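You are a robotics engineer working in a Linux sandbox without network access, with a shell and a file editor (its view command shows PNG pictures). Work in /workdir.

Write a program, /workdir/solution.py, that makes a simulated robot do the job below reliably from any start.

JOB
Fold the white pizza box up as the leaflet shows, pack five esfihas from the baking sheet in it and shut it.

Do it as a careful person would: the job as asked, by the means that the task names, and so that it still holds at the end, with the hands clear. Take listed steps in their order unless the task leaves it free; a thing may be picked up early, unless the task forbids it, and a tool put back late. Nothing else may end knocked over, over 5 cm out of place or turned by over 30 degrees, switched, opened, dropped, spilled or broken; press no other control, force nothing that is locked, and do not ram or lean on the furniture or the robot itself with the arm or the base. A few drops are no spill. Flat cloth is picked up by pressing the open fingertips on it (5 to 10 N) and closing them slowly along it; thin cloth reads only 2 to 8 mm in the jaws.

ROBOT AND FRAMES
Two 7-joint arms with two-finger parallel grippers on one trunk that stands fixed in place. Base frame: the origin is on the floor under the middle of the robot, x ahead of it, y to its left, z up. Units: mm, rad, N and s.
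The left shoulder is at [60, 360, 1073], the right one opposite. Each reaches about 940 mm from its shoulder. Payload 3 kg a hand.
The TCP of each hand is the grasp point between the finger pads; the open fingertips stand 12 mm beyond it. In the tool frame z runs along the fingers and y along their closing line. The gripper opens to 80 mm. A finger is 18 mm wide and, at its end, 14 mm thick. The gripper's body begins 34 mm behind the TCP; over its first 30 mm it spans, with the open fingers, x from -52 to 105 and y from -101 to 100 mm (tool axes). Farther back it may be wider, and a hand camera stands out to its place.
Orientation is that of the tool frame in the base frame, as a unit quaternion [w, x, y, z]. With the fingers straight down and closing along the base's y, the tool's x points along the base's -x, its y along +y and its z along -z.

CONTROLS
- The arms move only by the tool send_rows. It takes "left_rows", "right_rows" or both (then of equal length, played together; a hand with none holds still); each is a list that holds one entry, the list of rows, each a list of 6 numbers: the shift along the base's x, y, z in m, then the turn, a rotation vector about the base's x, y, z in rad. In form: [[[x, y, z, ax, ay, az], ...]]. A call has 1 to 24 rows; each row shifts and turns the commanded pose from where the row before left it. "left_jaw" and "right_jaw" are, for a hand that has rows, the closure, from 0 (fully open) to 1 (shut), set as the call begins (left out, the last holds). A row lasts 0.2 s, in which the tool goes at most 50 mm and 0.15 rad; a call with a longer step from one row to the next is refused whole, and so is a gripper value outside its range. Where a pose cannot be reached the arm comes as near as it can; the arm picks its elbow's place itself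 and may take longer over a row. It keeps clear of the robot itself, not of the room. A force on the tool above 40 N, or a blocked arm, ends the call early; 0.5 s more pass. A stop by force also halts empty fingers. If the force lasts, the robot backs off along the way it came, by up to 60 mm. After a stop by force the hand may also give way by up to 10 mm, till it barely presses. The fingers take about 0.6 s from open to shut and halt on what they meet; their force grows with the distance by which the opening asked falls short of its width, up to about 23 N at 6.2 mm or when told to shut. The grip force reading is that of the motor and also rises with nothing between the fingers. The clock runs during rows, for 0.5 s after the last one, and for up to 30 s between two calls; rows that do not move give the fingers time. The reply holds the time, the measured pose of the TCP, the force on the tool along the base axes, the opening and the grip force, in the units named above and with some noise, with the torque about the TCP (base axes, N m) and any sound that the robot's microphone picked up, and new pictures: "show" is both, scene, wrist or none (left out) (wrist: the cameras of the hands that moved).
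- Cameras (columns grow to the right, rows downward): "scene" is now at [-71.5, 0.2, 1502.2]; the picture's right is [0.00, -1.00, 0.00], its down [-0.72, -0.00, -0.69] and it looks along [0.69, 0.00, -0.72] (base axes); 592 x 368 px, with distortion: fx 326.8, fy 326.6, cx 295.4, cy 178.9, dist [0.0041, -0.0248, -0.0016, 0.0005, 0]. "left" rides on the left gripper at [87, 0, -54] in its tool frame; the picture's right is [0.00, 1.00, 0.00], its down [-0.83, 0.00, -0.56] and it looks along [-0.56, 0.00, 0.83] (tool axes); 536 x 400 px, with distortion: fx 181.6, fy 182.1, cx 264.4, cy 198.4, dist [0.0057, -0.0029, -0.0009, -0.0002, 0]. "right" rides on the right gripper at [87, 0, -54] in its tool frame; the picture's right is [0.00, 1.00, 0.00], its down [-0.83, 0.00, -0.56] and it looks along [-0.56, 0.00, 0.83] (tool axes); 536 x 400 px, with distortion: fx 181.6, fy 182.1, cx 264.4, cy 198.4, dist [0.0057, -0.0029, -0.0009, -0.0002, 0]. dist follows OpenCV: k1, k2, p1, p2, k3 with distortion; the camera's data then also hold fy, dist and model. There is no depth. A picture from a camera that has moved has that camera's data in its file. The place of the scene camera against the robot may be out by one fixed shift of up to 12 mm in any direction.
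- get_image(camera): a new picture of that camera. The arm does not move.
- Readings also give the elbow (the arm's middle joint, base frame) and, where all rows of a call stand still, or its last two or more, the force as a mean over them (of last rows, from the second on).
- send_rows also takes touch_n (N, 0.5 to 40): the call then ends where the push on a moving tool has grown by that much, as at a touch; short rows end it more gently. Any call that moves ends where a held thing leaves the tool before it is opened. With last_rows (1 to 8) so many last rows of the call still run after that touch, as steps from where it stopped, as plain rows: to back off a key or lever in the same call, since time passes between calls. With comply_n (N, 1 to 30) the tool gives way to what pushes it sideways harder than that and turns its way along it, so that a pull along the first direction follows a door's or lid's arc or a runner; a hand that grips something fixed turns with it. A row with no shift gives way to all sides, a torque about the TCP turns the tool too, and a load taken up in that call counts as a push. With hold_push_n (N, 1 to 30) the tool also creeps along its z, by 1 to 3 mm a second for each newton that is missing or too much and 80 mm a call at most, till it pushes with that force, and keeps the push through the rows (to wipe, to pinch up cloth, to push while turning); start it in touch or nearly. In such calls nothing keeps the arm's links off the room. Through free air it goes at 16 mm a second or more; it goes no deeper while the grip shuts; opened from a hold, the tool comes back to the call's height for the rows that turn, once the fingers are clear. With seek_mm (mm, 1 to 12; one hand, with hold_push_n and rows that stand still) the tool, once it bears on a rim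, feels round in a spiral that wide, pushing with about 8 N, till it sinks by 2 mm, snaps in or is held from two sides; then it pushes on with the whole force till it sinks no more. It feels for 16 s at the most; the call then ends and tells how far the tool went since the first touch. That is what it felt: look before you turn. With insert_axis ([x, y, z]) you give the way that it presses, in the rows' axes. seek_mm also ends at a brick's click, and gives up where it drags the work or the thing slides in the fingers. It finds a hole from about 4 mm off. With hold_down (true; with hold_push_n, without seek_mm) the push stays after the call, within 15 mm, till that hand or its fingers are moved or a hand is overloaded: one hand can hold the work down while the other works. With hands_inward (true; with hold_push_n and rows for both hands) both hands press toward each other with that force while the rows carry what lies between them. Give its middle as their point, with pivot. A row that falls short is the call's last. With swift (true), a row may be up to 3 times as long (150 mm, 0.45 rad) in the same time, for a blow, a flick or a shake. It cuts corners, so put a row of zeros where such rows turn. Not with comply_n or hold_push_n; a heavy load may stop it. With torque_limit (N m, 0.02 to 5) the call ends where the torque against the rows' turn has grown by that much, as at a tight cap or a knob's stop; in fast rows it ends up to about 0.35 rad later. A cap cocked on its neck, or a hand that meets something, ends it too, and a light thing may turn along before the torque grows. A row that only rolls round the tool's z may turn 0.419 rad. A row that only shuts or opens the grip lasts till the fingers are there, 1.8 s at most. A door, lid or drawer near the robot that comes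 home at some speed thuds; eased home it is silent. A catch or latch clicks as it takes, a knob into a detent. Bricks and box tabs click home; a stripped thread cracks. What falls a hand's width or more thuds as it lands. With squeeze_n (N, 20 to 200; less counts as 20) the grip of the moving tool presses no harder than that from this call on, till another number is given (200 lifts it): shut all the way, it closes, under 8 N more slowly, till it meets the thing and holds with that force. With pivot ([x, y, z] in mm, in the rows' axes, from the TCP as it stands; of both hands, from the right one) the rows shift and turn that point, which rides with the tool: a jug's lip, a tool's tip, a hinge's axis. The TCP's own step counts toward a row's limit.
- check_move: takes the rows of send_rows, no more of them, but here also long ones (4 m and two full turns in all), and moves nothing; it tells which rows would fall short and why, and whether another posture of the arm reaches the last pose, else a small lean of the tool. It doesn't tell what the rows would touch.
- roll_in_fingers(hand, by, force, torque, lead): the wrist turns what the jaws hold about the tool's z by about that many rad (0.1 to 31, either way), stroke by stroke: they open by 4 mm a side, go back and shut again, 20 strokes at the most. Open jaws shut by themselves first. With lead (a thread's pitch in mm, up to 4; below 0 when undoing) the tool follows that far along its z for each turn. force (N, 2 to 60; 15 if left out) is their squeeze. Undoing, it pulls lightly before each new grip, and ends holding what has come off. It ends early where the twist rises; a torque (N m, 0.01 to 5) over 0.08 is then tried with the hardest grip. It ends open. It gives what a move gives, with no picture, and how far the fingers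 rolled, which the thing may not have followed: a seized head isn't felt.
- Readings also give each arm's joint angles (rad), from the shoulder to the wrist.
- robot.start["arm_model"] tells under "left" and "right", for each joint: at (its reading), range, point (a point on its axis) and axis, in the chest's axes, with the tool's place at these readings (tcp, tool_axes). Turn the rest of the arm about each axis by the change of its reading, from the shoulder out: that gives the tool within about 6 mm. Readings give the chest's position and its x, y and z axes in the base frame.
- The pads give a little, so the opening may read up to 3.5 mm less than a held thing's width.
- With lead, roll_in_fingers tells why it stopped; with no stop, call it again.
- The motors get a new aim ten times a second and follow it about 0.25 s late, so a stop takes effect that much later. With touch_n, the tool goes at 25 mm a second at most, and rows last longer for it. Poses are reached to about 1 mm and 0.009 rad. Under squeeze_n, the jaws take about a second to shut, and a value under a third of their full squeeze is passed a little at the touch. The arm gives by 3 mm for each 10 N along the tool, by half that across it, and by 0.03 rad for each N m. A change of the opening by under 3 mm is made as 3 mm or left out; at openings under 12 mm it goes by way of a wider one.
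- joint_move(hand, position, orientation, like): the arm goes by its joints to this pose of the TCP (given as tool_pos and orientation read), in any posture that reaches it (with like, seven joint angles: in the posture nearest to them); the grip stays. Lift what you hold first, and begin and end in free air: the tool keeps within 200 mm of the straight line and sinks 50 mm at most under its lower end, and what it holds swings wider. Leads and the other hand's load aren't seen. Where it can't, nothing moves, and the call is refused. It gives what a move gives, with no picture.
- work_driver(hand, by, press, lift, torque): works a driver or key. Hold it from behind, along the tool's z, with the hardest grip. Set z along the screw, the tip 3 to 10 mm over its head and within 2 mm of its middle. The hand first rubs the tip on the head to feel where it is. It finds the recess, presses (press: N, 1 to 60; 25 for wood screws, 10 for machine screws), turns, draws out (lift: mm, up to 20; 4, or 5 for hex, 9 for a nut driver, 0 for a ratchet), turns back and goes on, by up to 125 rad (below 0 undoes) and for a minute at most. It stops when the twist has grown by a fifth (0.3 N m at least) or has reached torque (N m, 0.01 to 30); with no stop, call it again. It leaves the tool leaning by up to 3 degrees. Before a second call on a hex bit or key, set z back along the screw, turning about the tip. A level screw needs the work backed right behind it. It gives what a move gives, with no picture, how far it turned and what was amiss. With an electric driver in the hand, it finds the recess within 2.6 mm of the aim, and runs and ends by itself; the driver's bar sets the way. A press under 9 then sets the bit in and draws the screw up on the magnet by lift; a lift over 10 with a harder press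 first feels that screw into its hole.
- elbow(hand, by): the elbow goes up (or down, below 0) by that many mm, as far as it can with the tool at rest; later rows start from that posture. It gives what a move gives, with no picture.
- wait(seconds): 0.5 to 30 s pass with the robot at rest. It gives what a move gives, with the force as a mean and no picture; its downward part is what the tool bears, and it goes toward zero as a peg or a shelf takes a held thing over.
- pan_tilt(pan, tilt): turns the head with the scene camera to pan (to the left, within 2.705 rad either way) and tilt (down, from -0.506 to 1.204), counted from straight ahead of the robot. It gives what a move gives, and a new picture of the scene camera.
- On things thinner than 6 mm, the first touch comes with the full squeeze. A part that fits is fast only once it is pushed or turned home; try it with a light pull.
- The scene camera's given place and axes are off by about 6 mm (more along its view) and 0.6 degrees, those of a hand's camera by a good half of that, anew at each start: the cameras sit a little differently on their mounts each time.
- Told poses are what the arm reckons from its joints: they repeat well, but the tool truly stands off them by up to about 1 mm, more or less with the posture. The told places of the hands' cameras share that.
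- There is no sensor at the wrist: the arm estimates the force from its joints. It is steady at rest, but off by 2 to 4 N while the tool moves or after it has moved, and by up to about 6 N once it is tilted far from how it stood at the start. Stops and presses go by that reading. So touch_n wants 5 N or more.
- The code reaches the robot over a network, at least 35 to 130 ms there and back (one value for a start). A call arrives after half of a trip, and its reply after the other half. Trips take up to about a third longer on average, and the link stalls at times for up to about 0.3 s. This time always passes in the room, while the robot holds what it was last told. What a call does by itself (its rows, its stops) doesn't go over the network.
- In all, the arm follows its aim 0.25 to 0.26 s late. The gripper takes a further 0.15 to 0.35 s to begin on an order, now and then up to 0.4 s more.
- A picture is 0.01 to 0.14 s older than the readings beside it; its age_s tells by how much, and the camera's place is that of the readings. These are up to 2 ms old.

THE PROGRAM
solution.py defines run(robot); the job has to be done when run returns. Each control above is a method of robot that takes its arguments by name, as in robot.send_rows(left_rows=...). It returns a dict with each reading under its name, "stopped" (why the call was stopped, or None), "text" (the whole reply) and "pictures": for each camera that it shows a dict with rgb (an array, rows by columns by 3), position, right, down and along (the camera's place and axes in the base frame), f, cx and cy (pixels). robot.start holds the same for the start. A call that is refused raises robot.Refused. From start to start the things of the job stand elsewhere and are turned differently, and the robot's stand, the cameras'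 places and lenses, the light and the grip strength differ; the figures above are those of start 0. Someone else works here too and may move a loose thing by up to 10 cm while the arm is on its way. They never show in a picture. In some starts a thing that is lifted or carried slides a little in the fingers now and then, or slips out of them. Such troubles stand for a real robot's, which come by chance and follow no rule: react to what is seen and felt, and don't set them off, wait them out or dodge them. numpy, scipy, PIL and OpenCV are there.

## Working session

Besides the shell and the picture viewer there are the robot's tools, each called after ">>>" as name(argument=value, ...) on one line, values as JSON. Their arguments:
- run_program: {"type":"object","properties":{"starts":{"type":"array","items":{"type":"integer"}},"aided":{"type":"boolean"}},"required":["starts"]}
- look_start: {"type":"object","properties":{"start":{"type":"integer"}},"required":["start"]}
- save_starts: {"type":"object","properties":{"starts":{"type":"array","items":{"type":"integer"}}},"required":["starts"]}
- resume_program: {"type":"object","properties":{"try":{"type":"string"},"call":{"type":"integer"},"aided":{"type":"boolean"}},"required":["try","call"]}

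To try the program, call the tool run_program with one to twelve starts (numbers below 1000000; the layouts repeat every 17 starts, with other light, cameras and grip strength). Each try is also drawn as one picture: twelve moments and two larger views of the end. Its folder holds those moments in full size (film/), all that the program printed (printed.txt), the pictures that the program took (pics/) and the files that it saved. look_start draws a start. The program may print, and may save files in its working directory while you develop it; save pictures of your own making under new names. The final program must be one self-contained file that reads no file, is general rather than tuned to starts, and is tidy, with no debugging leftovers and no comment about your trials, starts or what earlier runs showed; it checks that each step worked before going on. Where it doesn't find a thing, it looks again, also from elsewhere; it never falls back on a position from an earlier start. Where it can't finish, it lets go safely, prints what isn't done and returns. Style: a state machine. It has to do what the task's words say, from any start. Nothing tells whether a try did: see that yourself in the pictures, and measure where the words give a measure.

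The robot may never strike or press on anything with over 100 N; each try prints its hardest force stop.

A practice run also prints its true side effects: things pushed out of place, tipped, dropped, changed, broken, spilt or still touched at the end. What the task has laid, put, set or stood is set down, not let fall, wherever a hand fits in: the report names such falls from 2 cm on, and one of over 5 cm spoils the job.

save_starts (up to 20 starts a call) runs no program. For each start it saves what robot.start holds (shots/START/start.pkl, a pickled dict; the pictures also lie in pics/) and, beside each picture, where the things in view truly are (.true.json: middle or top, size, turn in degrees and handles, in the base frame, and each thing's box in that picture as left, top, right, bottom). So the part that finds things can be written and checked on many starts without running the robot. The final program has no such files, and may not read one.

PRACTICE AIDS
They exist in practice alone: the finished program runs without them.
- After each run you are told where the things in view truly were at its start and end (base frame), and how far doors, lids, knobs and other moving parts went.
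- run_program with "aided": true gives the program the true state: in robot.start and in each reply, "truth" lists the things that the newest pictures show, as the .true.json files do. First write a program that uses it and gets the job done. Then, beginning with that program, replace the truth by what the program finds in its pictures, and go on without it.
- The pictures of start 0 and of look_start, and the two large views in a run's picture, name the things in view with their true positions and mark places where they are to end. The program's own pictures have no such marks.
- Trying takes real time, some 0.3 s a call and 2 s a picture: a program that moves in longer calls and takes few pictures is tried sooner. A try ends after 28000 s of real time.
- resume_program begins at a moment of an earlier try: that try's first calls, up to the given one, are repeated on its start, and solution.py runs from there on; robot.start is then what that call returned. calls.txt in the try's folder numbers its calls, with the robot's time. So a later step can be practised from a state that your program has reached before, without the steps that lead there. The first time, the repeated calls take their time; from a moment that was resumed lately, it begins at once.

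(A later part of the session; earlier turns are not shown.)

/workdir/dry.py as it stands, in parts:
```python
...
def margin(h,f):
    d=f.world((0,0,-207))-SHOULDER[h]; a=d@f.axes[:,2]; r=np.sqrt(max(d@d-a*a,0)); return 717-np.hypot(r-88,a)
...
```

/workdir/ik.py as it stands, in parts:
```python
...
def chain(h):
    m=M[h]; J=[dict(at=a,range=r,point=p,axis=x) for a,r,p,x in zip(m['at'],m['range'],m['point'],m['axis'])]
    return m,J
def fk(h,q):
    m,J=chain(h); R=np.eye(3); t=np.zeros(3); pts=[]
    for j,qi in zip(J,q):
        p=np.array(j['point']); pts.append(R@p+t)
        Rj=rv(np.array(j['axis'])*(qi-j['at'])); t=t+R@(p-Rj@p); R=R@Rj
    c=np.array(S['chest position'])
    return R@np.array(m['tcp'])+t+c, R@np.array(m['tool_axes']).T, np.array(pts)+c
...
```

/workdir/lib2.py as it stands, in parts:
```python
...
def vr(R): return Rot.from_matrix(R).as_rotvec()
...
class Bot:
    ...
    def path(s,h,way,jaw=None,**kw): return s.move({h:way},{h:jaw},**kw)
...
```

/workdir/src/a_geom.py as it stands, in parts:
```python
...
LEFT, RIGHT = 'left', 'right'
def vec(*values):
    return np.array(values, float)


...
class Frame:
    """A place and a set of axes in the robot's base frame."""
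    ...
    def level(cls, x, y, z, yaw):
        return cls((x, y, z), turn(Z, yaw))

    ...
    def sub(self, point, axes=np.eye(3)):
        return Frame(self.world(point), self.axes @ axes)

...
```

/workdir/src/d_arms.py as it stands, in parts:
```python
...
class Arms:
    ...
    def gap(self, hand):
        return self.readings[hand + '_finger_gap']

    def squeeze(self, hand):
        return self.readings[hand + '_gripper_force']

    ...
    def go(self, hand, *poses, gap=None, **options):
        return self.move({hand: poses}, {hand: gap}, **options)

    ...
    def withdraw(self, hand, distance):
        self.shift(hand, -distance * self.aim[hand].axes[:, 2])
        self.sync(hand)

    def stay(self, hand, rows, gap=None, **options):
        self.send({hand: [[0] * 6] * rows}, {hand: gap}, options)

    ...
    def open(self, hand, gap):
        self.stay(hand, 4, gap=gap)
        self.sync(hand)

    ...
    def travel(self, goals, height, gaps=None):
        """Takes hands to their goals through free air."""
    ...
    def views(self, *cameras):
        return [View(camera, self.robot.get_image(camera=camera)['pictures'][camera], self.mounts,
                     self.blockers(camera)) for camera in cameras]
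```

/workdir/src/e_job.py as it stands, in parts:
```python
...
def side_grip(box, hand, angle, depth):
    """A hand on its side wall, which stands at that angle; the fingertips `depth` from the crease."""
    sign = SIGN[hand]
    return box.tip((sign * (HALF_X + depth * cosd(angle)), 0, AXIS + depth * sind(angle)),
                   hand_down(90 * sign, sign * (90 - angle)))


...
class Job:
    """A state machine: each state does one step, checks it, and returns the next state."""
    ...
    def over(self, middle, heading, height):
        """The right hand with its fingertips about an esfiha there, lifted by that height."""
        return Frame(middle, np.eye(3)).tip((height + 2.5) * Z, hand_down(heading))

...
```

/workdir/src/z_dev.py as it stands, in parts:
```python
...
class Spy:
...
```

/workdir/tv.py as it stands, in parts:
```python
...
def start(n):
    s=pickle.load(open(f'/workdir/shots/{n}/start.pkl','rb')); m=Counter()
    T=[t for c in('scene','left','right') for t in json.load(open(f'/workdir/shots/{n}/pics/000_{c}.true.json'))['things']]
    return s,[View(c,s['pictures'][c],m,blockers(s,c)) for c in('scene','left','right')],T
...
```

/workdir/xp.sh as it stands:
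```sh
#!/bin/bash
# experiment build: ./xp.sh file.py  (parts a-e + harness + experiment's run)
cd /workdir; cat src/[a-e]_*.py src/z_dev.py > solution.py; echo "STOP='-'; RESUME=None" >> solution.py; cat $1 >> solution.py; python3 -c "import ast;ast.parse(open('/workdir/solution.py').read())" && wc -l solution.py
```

```bash
cd /workdir && awk '/STATE far_side/{p=1} p' runs/070_start7/log.txt | cut -c1-210 | head -60; cat dry.py ik.py
```

```text
STATE far_side at call 62 t=153 table 739.2 edge [460.3  -0. ] sheet [704.8 -99.  172.5] clock 02:21
  63 far_side:1186 L[119 125 207] F[-2  1 -1] g80.1/0 |   
  64 far_side:1187 R[-92 -75  90] F[ 0 -1 -3] g2.4/42 J5=-2.8,0.5 | NS=26 BW=-3 box 569 259 813 y45 t4  
LOOK 65 err [ 1.8 -0.6 -2.3 -0.7] agr 0.82 n1 1s 
  66 far_side:1195 L[156   0  68] F[-3  2  0] g80.1/0 |   
  67 far_side:1196 L[106  -1  71] F[-1  3 -2] g80.1/0 |   
  68 close_on:980 L[105  -1  72] F[-4  3 -2] g2.4/42 | FS=41 box 570 261 813 y45 t5  
  69 far_side:1201 L[90 -1 19] F[ 3 -1  2] g2.4/42 R[-111    0   14] F[-1  0 -3] g2.4/42 J5=-2.8,0.4 | NS=40 FS=118 box 568 260 746 y45 t2  
  70 far_side:1201 L[102  -2  16] F[-4  1 -1] g2.4/42 R[-106    0   16] F[ 3  1 -2] g2.4/42 J5=-2.3,-0.1 | NS=54 BW=-1 FS=61 box 570 261 744 y45 t1  
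  71 let_go:1005 L[104  -1  17] F[-2  1  2] g39.5/0 | FS=59 box 569 260 742 y45 t0  
  72 let_go:1006 L[134   0  72] F[-1  2  0] g39.5/0 |   
  73 hover:938 L[ 40   0 171] F[1 2 0] g79.4/0 |   
LOOK 75 err [ 2.3  0.2 -1.5 -0.3] agr 0.45 n2 4s FS 57/58 
STATE far_ears at call 75 t=179 table 739.2 edge [460.3  -0. ] sheet [704.8 -99.  172.5] clock 03:55
  76 fold_ear:1225 L[129 132  62] F[-1  4 -2] g0.0/32 |   
  77 fold_ear:1226 L[130 131  14] F[ 1  1 -1] g0.0/33 |   
  78 fold_ear:1227 L[89 68 26] F[-1  3  0] g0.0/33 | FS=56 FBE=169  
  79 fold_ear:1228 L[106  81  81] F[0 3 1] g0.0/32 | FS=53 FBE=86  
  80 fold_ear:1225 L[ 129 -132   64] F[0 2 0] g0.0/33 |   
  81 fold_ear:1226 L[ 130 -131   12] F[-1  3  0] g0.0/33 |   
  82 fold_ear:1227 L[ 90 -68  26] F[-2  2 -2] g0.0/32 | FS=56 FFE=169  
  83 fold_ear:1228 L[106 -81  81] F[-1  4  0] g0.0/32 | FS=53 FFE=86  
  84 hover:938 L[ 40   0 170] F[ 0 -1  1] g79.4/0 |   
LOOK 85 err [ 2.2  1.5 -1.5 -0.1] agr 0.50 n1 4s FS 53/53 FFE 88/86 FBE 86/86 
STATE near_ears at call 85 t=202 table 739.2 edge [460.3  -0. ] sheet [704.8 -99.  172.5] clock 04:59
  86 take_side:974 L[112  55  90] F[-1  2  1] g51.4/0 |   
  87 take_side:975 L[111  55  12] F[1 2 1] g51.4/0 |   
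  88 take_side:976 L[96 55  5] F[-1  2  1] g51.4/0 |   
  89 close_on:980 L[95 55  6] F[-3  0  2] g2.4/42 | FS=90  
  90 press:989 L[95 55  6] F[-6  2  8] g2.4/42 |   
  91 press:990 L[96 55  6] F[-9  5 21] g2.4/42 |   
  92 let_go:1005 R[-106    0   21] F[5 0 4] g38.5/0 J5=-2.3,-0.2 | NS=52  
  93 let_go:1006 R[-147   -1   68] F[ 0  1 -3] g39.5/0 J5=-2.3,-0.1 | box 571 261 742 y45 t0  
  94 hover:938 R[-147    0  190] F[ 0 -1 -4] g39.5/0 J5=-2.3,-0.4 |   
  95 hover:938 R[-128  -13  180] F[-1 -1 -2] g79.4/0 J5=-2.9,-0.6 |   
LOOK 96 err [ 1.7 -1.4 -1.5 -0.5] agr 0.73 n1 1s NS 51/52 
  97 near_ears:1253 R[-129  -12  180] F[0 0 0] g38.1/0 J5=-2.9,-0.6 |   
SETBACK near_ears the right hand fell short of its aim JL [-0.1  0.6  0.1  2.2 -0.2  0.4 -0.7] JR [ 1.2  0.7 -0.5  1.4 -2.9 -0.6  1.9]
  98 let_go:1005 R[-129  -13  180] F[0 0 0] g40.2/0 J5=-2.9,-0.6 |   
  99 let_go:1006 R[-142  -11  200] F[ 0 -1 -2] g40.2/0 J5=-2.9,-0.6 |   
  100 let_go:1004 L[96 56  6] F[-1  1  4] g2.4/42 |   
  101 let_go:1005 L[96 57  6] F[-1  1 -1] g39.5/0 | FS=59  
  102 let_go:1006 L[95 58 69] F[ 0  1 -1] g39.5/0 |   
STATE regroup at call 102 t=233 table 739.2 edge [460.3  -0. ] sheet [704.8 -99.  172.5] clock 06:22
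  103 regroup:1062 R[-140  -11  202] F[-1  0 -2] g40.2/0 J5=-2.9,-0.6 |   
LOOK 105 err [ 2.  -1.7 -1.5  0.5] agr 0.59 n2 9s FS 56/59 NS 52/52 NFE -1/0 NBE 1/0 
STATE near_ears at call 105 t=234 table 739.2 edge [460.3  -0. ] sheet [704.8 -99.  172.5] clock 06:35
  106 take_side:974 L[112  56  90] F[1 1 0] g51.4/0 |   
  107 take_side:975 L[113  54  12] F[-1  1 -1] g51.4/0 |   
  108 take_side:976 L[97 55  6] F[-1  2 -1] g51.4/0 |   
  109 close_on:980 L[97 54  6] F[-1  3  1] g2.4/42 | FS=90  
  110 press:989 L[97 54  6] F[-2  4  6] g2.4/42 |   
  111 press:990 L[97 54  6] F[-5  8 20] g2.4/42 |   
  112 hover:938 R[-139  -11  202] F[-1  0 -1] g40.2/0 J5=-2.9,-0.6 |   
  113 hover:938 R[-139  -11  202] F[-1 -1 -2] g80.1/0 J5=-2.9,-0.6 |   
LOOK 114 err [ 1.4 -2.1 -1.5  0.1] agr 0.74 n1 1s NS 52/52 
  115 near_ears:1253 R[-141  -12  201] F[ 0  0 -1] g0.0/30 J5=-2.9,-0.6 |   
SETBACK near_ears the right hand fell short of its aim JL [-0.1  0.6  0.1  2.2 -0.2  0.4 -0.7] JR [ 1.3  0.7 -0.5  1.4 -2.9 -0.6  2. ]
  116 back_off:1019 R[-146  -12  211] F[ 1 -1 -1] g0.0/30 J5=-2.9,-0.6 |   
  117 let_go:1004 L[96 55  6] F[0 2 4] g2.4/42 |   
# offline dry run: reach margins (mm) of every commanded pose, per call site
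import sys,json,pickle
exec(''.join(open(f'/workdir/src/{n}.py').read() for n in('a_geom','b_model','c_vision','d_arms','e_job')))
import ik as IK
np.set_printoptions(precision=0,suppress=True,linewidth=200)
LAY={0:(458,637,195,-17,661,-145,135),1:(408,642,258,-32,584,-151,-135),2:(458,666,277,-21,661,-194,128),3:(408,639,300,-15,605,-23,107),4:(408,574,327,-32,598,-107,-82),5:(458,672,242,-11,638,-118,139),6:(458,612,224,-18,618,-240,-77),7:(458,628,279,29,710,-140,0),8:(458,708,203,-5,604,-148,-156),9:(408,606,286,-12,619,-143,-104),10:(458,656,206,-1,674,-158,-166),11:(458,641,198,-13,638,-160,104),12:(458,641,264,2,645,-153,-104),13:(408,590,247,-6,638,-156,5),14:(458,628,175,-18,648,-214,108),15:(408,657,292,8,570,-150,0),16:(408,643,248,-27,613,-169,147)}
def margin(h,f):
    d=f.world((0,0,-207))-SHOULDER[h]; a=d@f.axes[:,2]; r=np.sqrt(max(d@d-a*a,0)); return 717-np.hypot(r-88,a)
def dry(n,full=False):
    e,bx,by,byaw,sx,sy,syaw=LAY[n]; rec={}; Q={}
    s=pickle.load(open(f'/workdir/shots/{n}/start.pkl','rb'))
    T=[t for c in('scene','left','right') for t in json.load(open(f'/workdir/shots/{n}/pics/000_{c}.true.json'))['things']]
    E=[vec(*p,744) for p in {tuple(t['centre'][:2]) for t in T if t['name']=='esfiha'}]
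    class R: start=s; Refused=KeyError
    job=Job(R); A=job.arms; inside=[]
    def move(ways,gaps=None,**o):
        fr=sys._getframe(); st=[]
        while fr:
            if fr.f_locals.get('self') is job and fr.f_code.co_name!='run': st.append('%s:%d'%(fr.f_code.co_name,fr.f_lineno-OFF))
            fr=fr.f_back
        for h,ps in ways.items():
            for p in ps:
                k=(st[-1]+('>'+st[0] if len(st)>1 else ''),h[0]); m=margin(h,p)
                if full and m>0:
                    er,Q[h]=IK.ik(h,p.origin,p.axes,Q.get(h))
                    if er>3: er,Q[h]=IK.ik(h,p.origin,p.axes)
                    if er>3: m=-1000-er
                rec[k]=min(rec.get(k,999),m)
            A.aim[h]=ps[-1]
        return 'touch_n' not in o
    A.unwind=lambda *a:None; A.move=move; A.pose=lambda h:A.aim[h]; A.send=lambda *a:True; A.gap=lambda h:9.4; A.squeeze=lambda h:4; A.views=lambda *a:[]
    job.look=lambda *a,**k:0; job.require=job.check_grip=lambda *a:None
    job.edge=Frame.level(e,220,740,0); job.sheet=Frame.level(sx,sy,740,syaw); job.box.update(x=bx,y=by,yaw=byaw)
    def cal(): job.calibrated=True; job.table=job.box['z']=740; return 'overhang'
    job.calibrate=cal
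    job.look_in_box=lambda:list(inside); job.look_at_sheet=lambda:([],list(E)); globals()['find_sheet']=lambda *a:job.sheet
    def pick(m,o):
        h=job.grip_heading(m,o); A.travel({RIGHT:job.over(m,h,75)},830); A.go(RIGHT,job.over(m,h,0)); E[:]=[p for p in E if p is not m]; return m,h
    job.pick_esfiha=pick; carry=job.carry_esfiha
    def carry2(m,h,spot,o): carry(m,h,spot,o); inside.append(spot)
    job.carry_esfiha=carry2; st='overhang'; places=[]
    while st!='done':
        st=getattr(job,st)()
        if st in('near_side','far_ears','wings','shut_lid'): places.append(vec(job.box['x'],job.box['y'],job.box['yaw']))
    return rec,places
OFF=sum(len(open(f'/workdir/src/{n}.py').readlines()) for n in('a_geom','b_model','c_vision','d_arms'))
if __name__=='__main__':
    full='full' in sys.argv; ns=[int(a) for a in sys.argv[1:] if a.isdigit()] or LAY; W={}
    for n in ns:
        rec,pl=dry(n,full); print(n,*pl)
        for k,m in rec.items():
            if m<12: W.setdefault(k,[]).append('%d:%d'%(n,m))
    for k,v in W.items(): print(*k,*v)
import pickle,numpy as np
from lib2 import *
from scipy.optimize import least_squares
S=pickle.load(open('shots/13/start.pkl','rb')); M=S['arm_model']
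def chain(h):
    m=M[h]; J=[dict(at=a,range=r,point=p,axis=x) for a,r,p,x in zip(m['at'],m['range'],m['point'],m['axis'])]
    return m,J
def fk(h,q):
    m,J=chain(h); R=np.eye(3); t=np.zeros(3); pts=[]
    for j,qi in zip(J,q):
        p=np.array(j['point']); pts.append(R@p+t)
        Rj=rv(np.array(j['axis'])*(qi-j['at'])); t=t+R@(p-Rj@p); R=R@Rj
    c=np.array(S['chest position'])
    return R@np.array(m['tcp'])+t+c, R@np.array(m['tool_axes']).T, np.array(pts)+c
def ik(h,p,R,q0=None):
    m,J=chain(h); lo=np.array([j['range'][0] for j in J])+0.05; hi=np.array([j['range'][1] for j in J])-0.05
    q0=np.array([j['at'] for j in J]) if q0 is None else q0
    def f(q):
        pp,RR,_=fk(h,q); return np.r_[pp-p,200*vr(RR@R.T),0.3*(q-q0)]
    r=least_squares(f,np.clip(q0,lo+1e-3,hi-1e-3),bounds=(lo,hi),max_nfev=60)
    return np.linalg.norm(r.fun[:6]),r.x
if __name__=='__main__':
    print(M['left'].keys() if isinstance(M['left'],dict) else M['left'])
    m,J=chain('left'); print([j['range'] for j in J]); print(fk('left',[j['at'] for j in J])[:2])
```

```bash
cd /workdir && cat > tmp/w.py <<'E'
import sys; sys.path.insert(0,'/workdir')
import dry; from dry import *
import ik as IK
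from scipy.optimize import least_squares
np.set_printoptions(precision=2)
print(IK.M['right']['range'])
def ik0(h,f,q0,j3=0):
    m,J=IK.chain(h); lo=np.array([j['range'][0] for j in J]); hi=np.array([j['range'][1] for j in J])
    def r(q):
        p,R,_=IK.fk(h,q); return np.r_[p-f.origin,200*IK.vr(R@f.axes.T),30*(q[2]-j3),0.1*(q-q0)]
    s=least_squares(r,np.clip(q0,lo+1e-3,hi-1e-3),bounds=(lo,hi),max_nfev=60); return np.linalg.norm(s.fun[:6]),s.x
for x,y in((538,220),(568,220),(568,290)):
  for psi in (0,10,20):
    q=vec(1.3,.9,-.1,1.7,-1.5,.9,.9); o=[]
    for z,th,yaw in((80,30,psi),(3,38,psi),(3,50,psi),(3,60,psi),(3,70,psi),(3,80,psi),(3,80,30),(3,80,45),(3,70,45)):
        e,q=ik0(RIGHT,side_grip(Frame.level(x,y,740+z,yaw),RIGHT,th,17),q); o.append('%.1f/%.1f%s'%(q[4],q[5],'!' if e>2 else ''))
    q=vec(-.2,.8,.2,1.6,.4,1.5,-1); p=[]
    for dx,z,th,d in((50,80,75,130),(50,80,42,12),(0,80,42,12),(0,60,50,15),(0,3,80,15),(0,3,120,15),(0,1,62,15)):
        f=side_grip(Frame.level(x,y,740+z,psi).sub((dx,0,0)),LEFT,th,d); e,q=ik0(LEFT,f,q); p.append('%d:%.1f%s'%(margin(LEFT,f),q[5],'!' if e>2 else ''))
    print(x,y,psi,*o,'|',*p)
E
python3 tmp/w.py
```

```text
[[-2.86234, 2.86234], [-1.72788, 1.72788], [-2.86234, 2.86234], [0.10472, 3.03687], [-2.86234, 2.86234], [-0.57596, 3.12414], [-3.64774, 2.07694]]
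538 220 0 -1.5/0.9 -1.5/0.8 -1.3/0.6 -1.0/0.5 -0.6/0.5 -0.3/0.6 -0.2/0.4 -0.1/0.3 -0.4/0.1 | 64:1.4 -32:2.1! 17:1.9 45:1.7 166:0.8 282:-0.4 91:1.2
538 220 10 -1.8/0.8 -1.7/0.7 -1.5/0.5 -1.1/0.4 -0.7/0.4 -0.3/0.5 -0.2/0.4 -0.1/0.3 -0.4/0.1 | 75:1.4 -18:2.1! 29:1.8 57:1.6 173:0.7 284:-0.4 100:1.2
538 220 20 -2.1/0.7 -2.0/0.6 -1.7/0.4 -1.3/0.3 -0.7/0.3 -0.2/0.4 -0.2/0.4 -0.1/0.3 -0.4/0.1 | 90:1.3 1:2.0 48:1.8 74:1.5 183:0.7 286:0.2 114:1.2
568 220 0 -1.6/0.9 -1.5/0.8 -1.3/0.6 -1.0/0.5 -0.6/0.5 -0.3/0.6 -0.2/0.4 -0.0/0.4 -0.2/0.1 | 35:1.5 -61:2.0! -12:2.1! 16:2.2! 137:1.9! 255:1.6! 61:2.0!
568 220 10 -1.8/0.8 -1.8/0.7 -1.5/0.5 -1.1/0.4 -0.6/0.4 -0.2/0.5 -0.2/0.4 -0.0/0.4 -0.2/0.1 | 45:1.4 -48:2.0! 0:2.0 27:1.7 144:0.8 257:-0.3 71:1.3
568 220 20 -2.1/0.7 -2.1/0.6 -1.7/0.4 -1.2/0.3 -0.7/0.3 -0.2/0.5 -0.2/0.4 -0.0/0.4 -0.2/0.1 | 61:1.4 -28:2.0! 18:1.9 44:1.6 154:0.8 258:0.2 85:1.2
568 290 0 -1.4/0.9 -1.3/0.8 -1.1/0.7 -0.8/0.7 -0.5/0.7 -0.2/0.8 -0.1/0.6 -0.1/0.5 -0.2/0.2 | 45:1.4 -53:2.0! -3:2.1 25:2.2! 148:1.9! 267:1.6! 71:2.0!
568 290 10 -1.7/0.8 -1.6/0.7 -1.2/0.5 -0.9/0.5 -0.5/0.6 -0.2/0.7 -0.1/0.6 -0.1/0.5 -0.2/0.2 | 51:1.4 -45:2.0! 4:2.0 32:1.7 152:0.8 269:-0.3 77:1.3
568 290 20 -1.9/0.7 -1.8/0.5 -1.5/0.4 -1.0/0.4 -0.5/0.4 -0.2/0.6 -0.1/0.6 -0.1/0.5 -0.2/0.2 | 63:1.4 -29:2.1! 17:1.9 45:1.6 160:0.8 270:-0.3 88:1.2
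```

```bash
cd /workdir && awk '/STATE back_wall/{p=1} p' runs/070_start8/log.txt | cut -c1-200 | grep -E "STATE|LOOK|PICK|INBOX|SETBACK|pick|carry|CRUTCH|look_|slide|let_go" | tail -50; cat src/c_vision.py | sed -n '/^def find_esfihas/,$p'
```

```text
STATE back_wall at call 165 t=344 table 740.0 edge [459.8  -0.4] sheet [ 602.3 -150.    23.2] clock 11:00
  169 let_go:1004 L[95 54  6] F[3 0 4] g2.5/36 |   
  170 let_go:1005 L[95 54  5] F[ 1  1 -1] g39.7/0 |   
  171 let_go:1006 L[93 55 68] F[ 0  0 -1] g39.7/0 |   
  173 slide_to:1050 R[-120  -57   15] F[ 0  0 -2] g9.2/36 | box 584 200 742 y0 t0  
LOOK 177 err [ 0.8 -0.8  0.3 -0.7] agr 0.62 n1 2s BW -0/-0 LID -0/-0? 
LOOK 189 err [-0.6 -1.7  0.3 -1. ] agr 0.63 n1 2s FBE 80/90? BW 34/91? LID 8/9? 
STATE wings at call 189 t=392 table 740.0 edge [459.8  -0.4] sheet [ 602.3 -150.    23.2] clock 13:08
  191 slide_to:1050 R[   0 -115   16] F[-1  0 -1] g9.2/36 | BW=32 box 585 199 742 y29 t0  
LOOK 195 err [ 1.6 -1.6  0.3 -0.1] agr 0.63 n1 2s FBE 80/90? BW 34/32? LID 7/9? 
  205 slide_to:1050 R[-102    0   15] F[-1 -1 -2] g9.2/36 | box 599 200 742 y-33 t0  
LOOK 209 err [-1.   1.9  0.3 -1.1] agr 0.63 n1 2s BW 28/31? LID 11/8? 
  219 slide_to:1050 R[  -2 -124   15] F[ 0  0 -1] g9.0/36 | BW=28 box 585 199 743 y0 t0  
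LOOK 223 err [-0.4  0.2  0.3 -0.8] agr 0.58 n1 4s BW 24/28? LID 13/9? FWg 54/56? NW 55/56? 
STATE flap at call 223 t=469 table 740.0 edge [459.8  -0.4] sheet [ 602.3 -150.    23.2] clock 16:23
  228 let_go:1005 L[ -1 251 186] F[-1  1  0] g39.7/0 | LID=9 FL=56  
  229 let_go:1006 L[ -1 228 248] F[-1  1  0] g39.7/0 |   
LOOK 231 err [-0.4  2.4  0.3 -1.6] agr 0.56 n1 3s BW 29/28? LID 11/9? FL 68/56 
CRUTCH flap
STATE iron_wings at call 231 t=491 table 740.0 edge [459.8  -0.4] sheet [ 602.3 -150.    23.2] clock 17:15
LOOK 244 err [ 0.4  1.7  0.3 -0.2] agr 0.63 n1 2s BW 1/28? FWg 90/90 
LOOK 257 err [ 0.6  1.5  0.3 -0.6] agr 0.71 n1 2s BW 2/28? NW 91/91? 
LOOK 269 err [ 0.4  1.1  0.3 -0.9] agr 0.57 n1 3s BW 33/91? LID 8/9? 
STATE pack at call 269 t=564 table 740.0 edge [459.8  -0.4] sheet [ 602.3 -150.    23.2] clock 20:53
  271 slide_to:1050 R[ -74 -156   15] F[ 1 -2 -2] g9.0/36 | box 568 149 745 y-1 t0  
  274 let_go:1004 R[-56 -98  11] F[ 1 -1  2] g9.2/36 |   
  275 let_go:1005 R[-56 -98  11] F[-1 -2 -1] g40.1/0 |   
  276 let_go:1006 R[-57 -99  73] F[ 0 -1 -1] g40.1/0 |   
LOOK 280 err [ 0.2  0.6  0.3 -0.2] agr 0.61 n2 4s FBE 83/90? BW 28/91? 
INBOX true
  281 look_at_sheet:1572 R[  29 -299  208] F[-2  0 -2] g80.0/0 |   
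  283 pick_esfiha:1524 R[  43 -205   81] F[ 1  0 -1] g80.0/0 |   
  285 pick_esfiha:1531 R[  44 -206   51] F[0 0 0] g60.9/0 |   
  286 pick_esfiha:1532 R[  45 -206    6] F[0 0 0] g60.9/0 |   
  287 pick_esfiha:1534 R[  44 -206    6] F[0 0 0] g48.3/30 |  stopped in row 5 (right hand): the held thing left the tool; the commanded pose is now the measured one 
SETBACK pack stopped in row 5 (right hand): the held thing left the tool; the commanded pose is now the measured one JL [-0.2  0.   0.1  2.1  0.2  1.1 -1.3] JR [ 0.5  0.7  0.   1.9 -0.1  0.5 -0.7]
def find_esfihas(views, box, height, xs, ys):
    """The middles of the esfihas that lie at about that height over the grid, clearest first."""
    cell = xs[1] - xs[0]
    points = grid_of(xs, ys, [height + 0.7 * ESFIHA_HEIGHT])
    colours, weights = np.zeros((len(ys), len(xs), 2)), np.zeros((len(ys), len(xs), 1))
    for view in views:
        steep = np.abs(unit(points - view.told.origin)[:, 2])
        weight = (in_the_open(view, box, points) * view.detail(points) ** 2 * steep ** 3)
        weight = weight.reshape(weights.shape)
        colours += weight * view.sample(view.food(), view.project(points).reshape(colours.shape))
        weights += weight
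    warm, crust = np.moveaxis(colours / (weights + 1e-3), 2, 0)
    offsets = around(0, 42, cell)
    radius = np.hypot(*np.meshgrid(offsets, offsets)) / ESFIHA_RADIUS

    def share(mask, inner, outer):
        ring = ((radius >= inner) & (radius < outer)).astype(float)
        return cv2.filter2D(mask, -1, ring / ring.sum(), borderType=cv2.BORDER_CONSTANT)

    score = (share(warm, 0, 1) - share(warm, 1.2, 1.6)) * (share(crust, 0.7, 1.05) > 0.3)
    score, found = score.ravel(), []
    while score.max() > 0.42:
        middle = points[np.argmax(score)]
        found.append(vec(middle[0], middle[1], height))
        score[np.linalg.norm(points - middle, axis=1) < 1.7 * ESFIHA_RADIUS] = 0
    return found


def centre_esfiha(view, middle):
    """Moves the middle till the outline of an esfiha there covers the colours in the picture."""
    warm = view.food()[..., 0]
    angles = np.arange(0, 360, 15)
    circle = np.c_[cosd(angles), sind(angles), 0 * angles]

    def outline(middle, radius):
        rims = np.vstack([middle + radius * circle + z * Z for z in (3, ESFIHA_HEIGHT - 3)])
        hull = cv2.convexHull(np.rint(view.project(rims) * 16).astype(np.int32))
        return cv2.fillConvexPoly(np.zeros_like(warm), hull, 1, shift=4)

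    def centroid(mask):
        moments = cv2.moments(mask)
        return vec(moments['m10'], moments['m01']) / max(moments['m00'], 1)

    for _ in range(5):
        miss = (centroid(warm * outline(middle, ESFIHA_RADIUS + 4))
                - centroid(outline(middle, ESFIHA_RADIUS)))
        slopes = view.project(middle + 9 * Z + np.array([X, Y])) - view.project(middle + 9 * Z)
        middle = middle + vec(*np.clip(np.linalg.solve(slopes.T, miss), -6, 6), 0)
    return middle


def rectangle(half_x, half_y):
    return symmetric([(half_x, -half_y), (half_x, half_y)])


def find_sheet(views, height, near):
    """The frame of the baking sheet, which lies within reach of the point `near`."""
    points, tangents = edge_points(rectangle(*SHEET_HALF), 14)
    outlines = [(view, points, tangents, True) for view in views]
    places = grid_of(around(near[0], 90, 6), around(near[1], 90, 6), [height + SHEET_RIM - 2],
                     np.arange(0, 180, 3.0))
    rough = place_outline(outlines, places, 5, 4)
    places = np.vstack([grid_of(around(x, 8, 1.5), around(y, 8, 1.5), [z], around(yaw, 3, 0.75))
                        for x, y, z, yaw in rough])
    x, y, _, yaw = place_outline(outlines, places, 1, 1)[0]
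    return Frame.level(x, y, height, yaw)


def beyond(points, frame, half):
    """How far points lie outside (below zero: inside) a rectangle about the frame, seen from above."""
    excess = np.abs(frame.local(points)[..., :2]) - half
    return np.linalg.norm(np.maximum(excess, 0), axis=-1) + np.minimum(excess.max(axis=-1), 0)
```

```bash
cd /workdir && cat runs/065_start13/printed.txt | cut -c1-220 | head -60; grep -n "def run" -A45 runs/065_start13/solution.py | cut -c1-170 | tail -50; tail -3 runs/070_start8/calls.txt; tail -3 runs/070_start8/log.txt | cut -c1-200
```

```text
[([684.0, -195.0, 753.0], 75.0), ([604.0, -242.0, 753.0], 5.0), ([589.0, -78.0, 753.0], -75.0), ([596.0, -160.0, 753.0], 145.0), ([676.0, -110.0, 753.0], -145.0)]
51 gap 51.1 0.1 [-0.1  0.3 -0.3]
  up gap 51.1 0.0 [-1.2  1.1 -0.5] {'name': 'esfiha', 'centre': [684.0, -195.0, 753.0], 'size': [52.0, 51.0, 18.0], 'yaw': 76.0, 'tilt': 0, 'foot_top_z': [744.0, 762.0]}
[]
49.5 gap 50.7 3.6 [ 2.9 -3.6 -0.4]
  up gap 50.7 3.2 [ 3.8 -0.8 -8. ] {'name': 'esfiha', 'centre': [603.0, -242.0, 780.0], 'size': [52.0, 51.0, 18.0], 'yaw': 3.0, 'tilt': 1, 'foot_top_z': [770.0, 789.0]}
[]
48 gap 49.5 6.4 [ 0.1  0.7 -0.1]
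  up gap 49.5 6.3 [ 1.3  0.  -2.2] {'name': 'esfiha', 'centre': [589.0, -77.0, 783.0], 'size': [52.0, 51.0, 18.0], 'yaw': -76.0, 'tilt': 0, 'foot_top_z': [774.0, 792.0]}
[]
46 gap 49.5 13.2 [ 0.   0.  -0.2]
  up gap 49.5 12.7 [ 1.7 -3.  -1.6] {'name': 'esfiha', 'centre': [598.0, -160.0, 783.0], 'size': [52.0, 51.0, 18.0], 'yaw': 146.0, 'tilt': 0, 'foot_top_z': [774.0, 792.0]}
[]
43 gap 49.1 19.4 [ 0.  -0.3  0. ]
  up gap 49.1 19.8 [-0.9  1.4 -0.2] {'name': 'esfiha', 'centre': [676.0, -110.0, 783.0], 'size': [52.0, 51.0, 18.0], 'yaw': -145.0, 'tilt': 0, 'foot_top_z': [774.0, 792.0]}
[]
348:def run(robot):
349-    b=Bot(robot); h=R_
350-    es=[t for t in robot.start['truth'] if t['name']=='esfiha']
351-    print([(t['centre'],t['yaw']) for t in es])
352-    for t,g in zip(es,(51,49.5,48,46,43)):
353-        c=A(*t['centre']); R=tool(180)
354-        P=lambda z:(A(c[0],c[1],z+12),R)
355-        b.go(h,P(830),jaw=1-66/80); b.sync(h)
356-        if g in(51,43): b.pic(h)
357-        b.go(h,P(746),step=25); F0=b.F(h)
358-        b.still(h,5,jaw=1-g/80); print(g,'gap',b.gap(h),b.r['right_gripper_force'],b.F(h)-F0)
359-        b.go(h,P(776),step=10); b.still(h,4); e=min((q for q in b.r['truth'] if q['name']=='esfiha'),key=lambda q:np.linalg.norm(A(*q['centre'])-c))
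360-        print('  up gap',b.gap(h),b.r['right_gripper_force'],b.F(h)-F0,e)
361-        b.pic(h)
362-        b.go(h,P(746.5),step=10); b.still(h,4,jaw=1-66/80); b.go(h,P(830))
363-        print([l for l in b.r['text'].split('\n') if not l.startswith(('left','right','time','chest','head'))])
285 596.8 s send_rows
286 598.0 s send_rows
287 600.0 s send_rows
  287 pick_esfiha:1534 R[  44 -206    6] F[0 0 0] g48.3/30 |  stopped in row 5 (right hand): the held thing left the tool; the commanded pose is now the measured one 
SETBACK pack stopped in row 5 (right hand): the held thing left the tool; the commanded pose is now the measured one JL [-0.2  0.   0.1  2.1  0.2  1.1 -1.3] JR [ 0.5  0.7  0.   1.9 -0.1  0.5 -0.7]
END 287 
```

```bash
cd /workdir
cat > tmp/x3.py <<'E'
def run(robot):
    spy=Spy(robot); job=spy.job=Job(spy); arms=job.arms
    es=[t for t in robot.start['truth'] if t['name']=='esfiha']
    def now(c):
        spy.wait(seconds=0.5); e=min(spy.E,key=lambda q:np.linalg.norm(q['centre']-c)); return np.rint(e['centre']-c),e['size'],e['tilt']
    plans=[(52,),(51,),(50,),(48.5,),(0,)]
    for t,plan in zip(es,plans):
        c=vec(*t['centre']); m=vec(c[0],c[1],744)
        arms.travel({RIGHT:job.over(m,180,75)},830,{RIGHT:62}); arms.views(RIGHT)
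        arms.go(RIGHT,job.over(m,180,0),step=20); o=[]
        try:
            for g in plan:
                for i in range(3):
                    arms.stay(RIGHT,3,gap=g if i==0 else None,**({'squeeze_n':60} if g==0 else {})); o.append('%.1f/%.1f'%(arms.gap(RIGHT),arms.squeeze(RIGHT)))
            arms.go(RIGHT,job.over(m,180,12),step=10); o.append('up %.1f/%.1f'%(arms.gap(RIGHT),arms.squeeze(RIGHT))); o.append(now(c))
            arms.go(RIGHT,job.over(m,180,0),step=10)
        except Setback as e: o.append(str(e)[:70]+' %.1f/%.1f'%(arms.gap(RIGHT),arms.squeeze(RIGHT)))
        arms.open(RIGHT,62); arms.withdraw(RIGHT,70); print(plan,*o,now(c))
E
./xp.sh tmp/x3.py
```

```text
1759 solution.py
```

>>> run_program(starts=[13,8], aided=true)

```text
start 13: the program ran to its end; ended at 71 s after 60 calls; force stops 0; side effects: none; picture: runs/074_start13/film.png
truly, at the start (base frame, mm): white pizza box middle [590.0, 247.0, 741.0], turned -6.0 degrees; esfiha middle [684.0, -195.0, 753.0], turned 75.0 degrees; white pizza box inside top [590.0, 249.0, 743.0], turned -6.0 degrees; esfiha middle [604.0, -242.0, 753.0], turned 5.0 degrees; esfiha middle [589.0, -78.0, 753.0], turned -75.0 degrees; esfiha middle [596.0, -160.0, 753.0], turned 145.0 degrees; esfiha middle [676.0, -110.0, 753.0], turned -145.0 degrees; white pizza box back wall middle [603.0, 369.0, 741.0], turned to -0.0 degrees (shut 90.0, open 0.0); white pizza box left side middle [473.0, 260.0, 741.0], turned to 0.0 degrees (shut 90.0, open 0.0); baking sheet middle [638.0, -156.0, 745.0], turned 5.0 degrees; white pizza box right side middle [706.0, 234.0, 741.0], turned to 0.0 degrees (shut 90.0, open 0.0); white pizza box left back ear middle [487.0, 381.0, 741.0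], turned to 0.0 degrees (shut 90.0, open 0.0); white pizza box front wall middle [576.0, 126.0, 741.0], turned to -0.0 degrees (shut 90.0, open 0.0); white pizza box right back ear middle [719.0, 355.0, 741.0], turned to 0.0 degrees (shut 90.0, open 0.0); white pizza box wall top middle [573.0, 102.0, 741.0], turned to 0.0 degrees (shut 90.0, open 0.0); white pizza box left front ear middle [460.0, 137.0, 741.0], turned to 0.0 degrees (shut 90.0, open 0.0)
truly, at the end (base frame, mm): white pizza box middle [590.0, 247.0, 741.0], turned -6.0 degrees; esfiha middle [686.0, -200.0, 753.0], turned 76.0 degrees; white pizza box inside top [590.0, 249.0, 743.0], turned -6.0 degrees; esfiha middle [605.0, -251.0, 753.0], turned 3.0 degrees; esfiha middle [590.0, -78.0, 753.0], turned -77.0 degrees; esfiha middle [598.0, -159.0, 753.0], turned 146.0 degrees; esfiha middle [678.0, -110.0, 753.0], turned -144.0 degrees; baking sheet middle [640.0, -162.0, 745.0], turned 6.0 degrees; white pizza box inner wall middle [571.0, 79.0, 741.0], turned to 0.0 degrees (shut 90.0, open 0.0); white pizza box right front ear middle [692.0, 111.0, 741.0], turned to 0.0 degrees (shut 90.0, open 0.0); leaflet middle [929.0, -68.0, 873.0], turned -101.0 degrees; white pizza box wall top middle [573.0, 102.0, 741.0], turned to 0.0 degrees (shut 90.0, open 0.0); white pizza box front wall middle [576.0, 126.0, 741.0], turned to -0.0 degrees (shut 90.0, open 0.0); white pizza box back wall middle [603.0, 369.0, 741.0], turned to -0.0 degrees (shut 90.0, open 0.0); white pizza box left side middle [473.0, 260.0, 741.0], turned to 0.0 degrees (shut 90.0, open 0.0); white pizza box left front ear middle [460.0, 137.0, 741.0], turned to 0.0 degrees (shut 90.0, open 0.0)
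truly, parts that move: white pizza box back wall turns from 90 (shut) to 0 (open) degrees: -0 at the start, -0 to -0 on the way, -0 at the end; white pizza box left side turns from 90 (shut) to 0 (open) degrees: 0 at the start, 0 to 0 on the way, 0 at the end; white pizza box right side turns from 90 (shut) to 0 (open) degrees: 0 at the start, 0 to 0 on the way, 0 at the end; white pizza box left back ear turns from 90 (shut) to 0 (open) degrees: 0 at the start, 0 to 0 on the way, 0 at the end; white pizza box front wall turns from 90 (shut) to 0 (open) degrees: -0 at the start, -0 to -0 on the way, -0 at the end; white pizza box right back ear turns from 90 (shut) to 0 (open) degrees: 0 at the start, 0 to 0 on the way, 0 at the end; white pizza box wall top turns from 90 (shut) to 0 (open) degrees: 0 at the start, 0 to 0 on the way, 0 at the end; white pizza box left front ear turns from 90 (shut) to 0 (open) degrees: 0 at the start, 0 to 0 on the way, 0 at the end
(52,) 51.9/0.1 51.9/0.1 51.9/0.1 up 51.9/0.1 (array([0., 0., 0.]), [52.0, 51.0, 18.0], 0) (array([0., 0., 0.]), [52.0, 51.0, 18.0], 0)
(51,) 51.5/1.6 51.5/1.3 51.5/0.8 up 51.5/1.0 (array([0., 0., 9.]), [52.0, 51.0, 18.0], 1) (array([-1., -5.,  0.]), [52.0, 51.0, 18.0], 0)
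(50,) 48.4/22.5 48.4/22.3 48.4/22.7 up 48.0/22.5 (array([0., 0., 9.]), [52.0, 51.0, 18.0], 1) (array([1., 0., 0.]), [52.0, 51.0, 18.0], 0)
(48.5,) 50.3/6.9 50.3/7.2 50.3/7.1 up 50.3/6.6 (array([ 2.,  1., 12.]), [52.0, 51.0, 18.0], 0) (array([2., 1., 0.]), [52.0, 51.0, 18.0], 0)
(0,) 48.4/27.2 48.4/27.9 48.4/27.1 up 48.4/27.4 (array([ 2.,  0., 11.]), [52.0, 51.0, 18.0], 0) (array([2., 0., 0.]), [52.0, 51.0, 18.0], 0)

start 8: the program crashed; ended at 19 s after 15 calls; force stops 1, the hardest at 40 N; side effects: esfiha is still touched; picture: runs/074_start8/film.png
truly, at the start (base frame, mm): white pizza box middle [708.0, 203.0, 742.0], turned -5.0 degrees; esfiha middle [583.0, -205.0, 753.0], turned 54.0 degrees; white pizza box inside top [708.0, 204.0, 744.0], turned -5.0 degrees; esfiha middle [609.0, -56.0, 753.0], turned -156.0 degrees; esfiha middle [642.0, -131.0, 753.0], turned -16.0 degrees; esfiha middle [676.0, -206.0, 753.0], turned 124.0 degrees; esfiha middle [548.0, -126.0, 753.0], turned -86.0 degrees; white pizza box left side middle [591.0, 213.0, 742.0], turned to 0.0 degrees (shut 90.0, open 0.0); baking sheet middle [604.0, -148.0, 745.0], turned -156.0 degrees; white pizza box left front ear middle [580.0, 90.0, 742.0], turned to 0.0 degrees (shut 90.0, open 0.0); white pizza box left back ear middle [603.0, 334.0, 742.0], turned to -0.0 degrees (shut 90.0, open 0.0); white pizza box front wall middle [697.0, 81.0, 742.0], turned to -0.0 degrees (shut 90.0, open 0.0); white pizza box back wall middle [719.0, 324.0, 742.0], turned to -0.0 degrees (shut 90.0, open 0.0); white pizza box wall top middle [694.0, 57.0, 742.0], turned to -0.0 degrees (shut 90.0, open 0.0); white pizza box inner wall middle [692.0, 34.0, 742.0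], turned to -0.0 degrees (shut 90.0, open 0.0); white pizza box right side middle [825.0, 192.0, 742.0], turned to -0.0 degrees (shut 90.0, open 0.0)
truly, at the end (base frame, mm): white pizza box middle [708.0, 203.0, 742.0], turned -5.0 degrees; esfiha middle [594.0, -82.0, 753.0], turned -156.0 degrees; white pizza box inside top [708.0, 204.0, 744.0], turned -5.0 degrees; esfiha middle [548.0, -126.0, 753.0], turned -86.0 degrees; esfiha middle [642.0, -131.0, 753.0], turned -16.0 degrees; esfiha middle [676.0, -206.0, 753.0], turned 124.0 degrees; esfiha middle [583.0, -205.0, 753.0], turned 54.0 degrees; baking sheet middle [604.0, -148.0, 745.0], turned -156.0 degrees; white pizza box inner wall middle [692.0, 34.0, 742.0], turned to -0.0 degrees (shut 90.0, open 0.0); white pizza box wall top middle [694.0, 57.0, 742.0], turned to -0.0 degrees (shut 90.0, open 0.0); white pizza box left front ear middle [580.0, 90.0, 742.0], turned to 0.0 degrees (shut 90.0, open 0.0); white pizza box front wall middle [697.0, 81.0, 742.0], turned to -0.0 degrees (shut 90.0, open 0.0); white pizza box right front ear middle [813.0, 68.0, 742.0], turned to -0.0 degrees (shut 90.0, open 0.0); white pizza box left side middle [591.0, 213.0, 742.0], turned to 0.0 degrees (shut 90.0, open 0.0); white pizza box right side middle [825.0, 192.0, 742.0], turned to -0.0 degrees (shut 90.0, open 0.0); leaflet middle [978.0, -23.0, 873.0], turned -87.0 degrees
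truly, parts that move: white pizza box left side turns from 90 (shut) to 0 (open) degrees: 0 at the start, 0 to 0 on the way, 0 at the end; white pizza box left front ear turns from 90 (shut) to 0 (open) degrees: 0 at the start, 0 to 0 on the way, 0 at the end; white pizza box left back ear turns from 90 (shut) to 0 (open) degrees: -0 at the start, -0 to -0 on the way, -0 at the end; white pizza box front wall turns from 90 (shut) to 0 (open) degrees: -0 at the start, -0 to -0 on the way, -0 at the end; white pizza box back wall turns from 90 (shut) to 0 (open) degrees: -0 at the start, -0 to -0 on the way, -0 at the end; white pizza box wall top turns from 90 (shut) to 0 (open) degrees: -0 at the start, -0 to -0 on the way, -0 at the end; white pizza box inner wall turns from 90 (shut) to 0 (open) degrees: -0 at the start, -0 to -0 on the way, -0 at the end; white pizza box right side turns from 90 (shut) to 0 (open) degrees: -0 at the start, -0 to -0 on the way, -0 at the end
(52,) 52.1/0.0 52.1/0.1 52.1/0.0 up 52.1/0.0 (array([0., 0., 0.]), [52.0, 51.0, 18.0], 0) (array([0., 0., 0.]), [52.0, 51.0, 18.0], 0)
Traceback (most recent call last):
  File "solution.py", line 1751, in run
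    arms.go(RIGHT,job.over(m,180,0),step=20); o=[]
    ~~~~~~~^^^^^^^^^^^^^^^^^^^^^^^^^^^^^^^^^
  File "solution.py", line 693, in go
    return self.move({hand: poses}, {hand: gap}, **options)
           ~~~~~~~~~^^^^^^^^^^^^^^^^^^^^^^^^^^^^^^^^^^^^^^^
  File "solution.py", line 682, in move
    if not self.send({hand: rows[hand][first:first + 24] for hand in rows}, gaps or {}, options):
           ~~~~~~~~~^^^^^^^^^^^^^^^^^^^^^^^^^^^^^^^^^^^^^^^^^^^^^^^^^^^^^^^^^^^^^^^^^^^^^^^^^^^^
  File "solution.py", line 665, in send
    raise Setback(reply['stopped'])
<run_path>.Setback: stopped in row 4 (right hand): the force on the tool passed its limit at 40 N (the readings are from after the stop); the commanded pose is now the measured one
```

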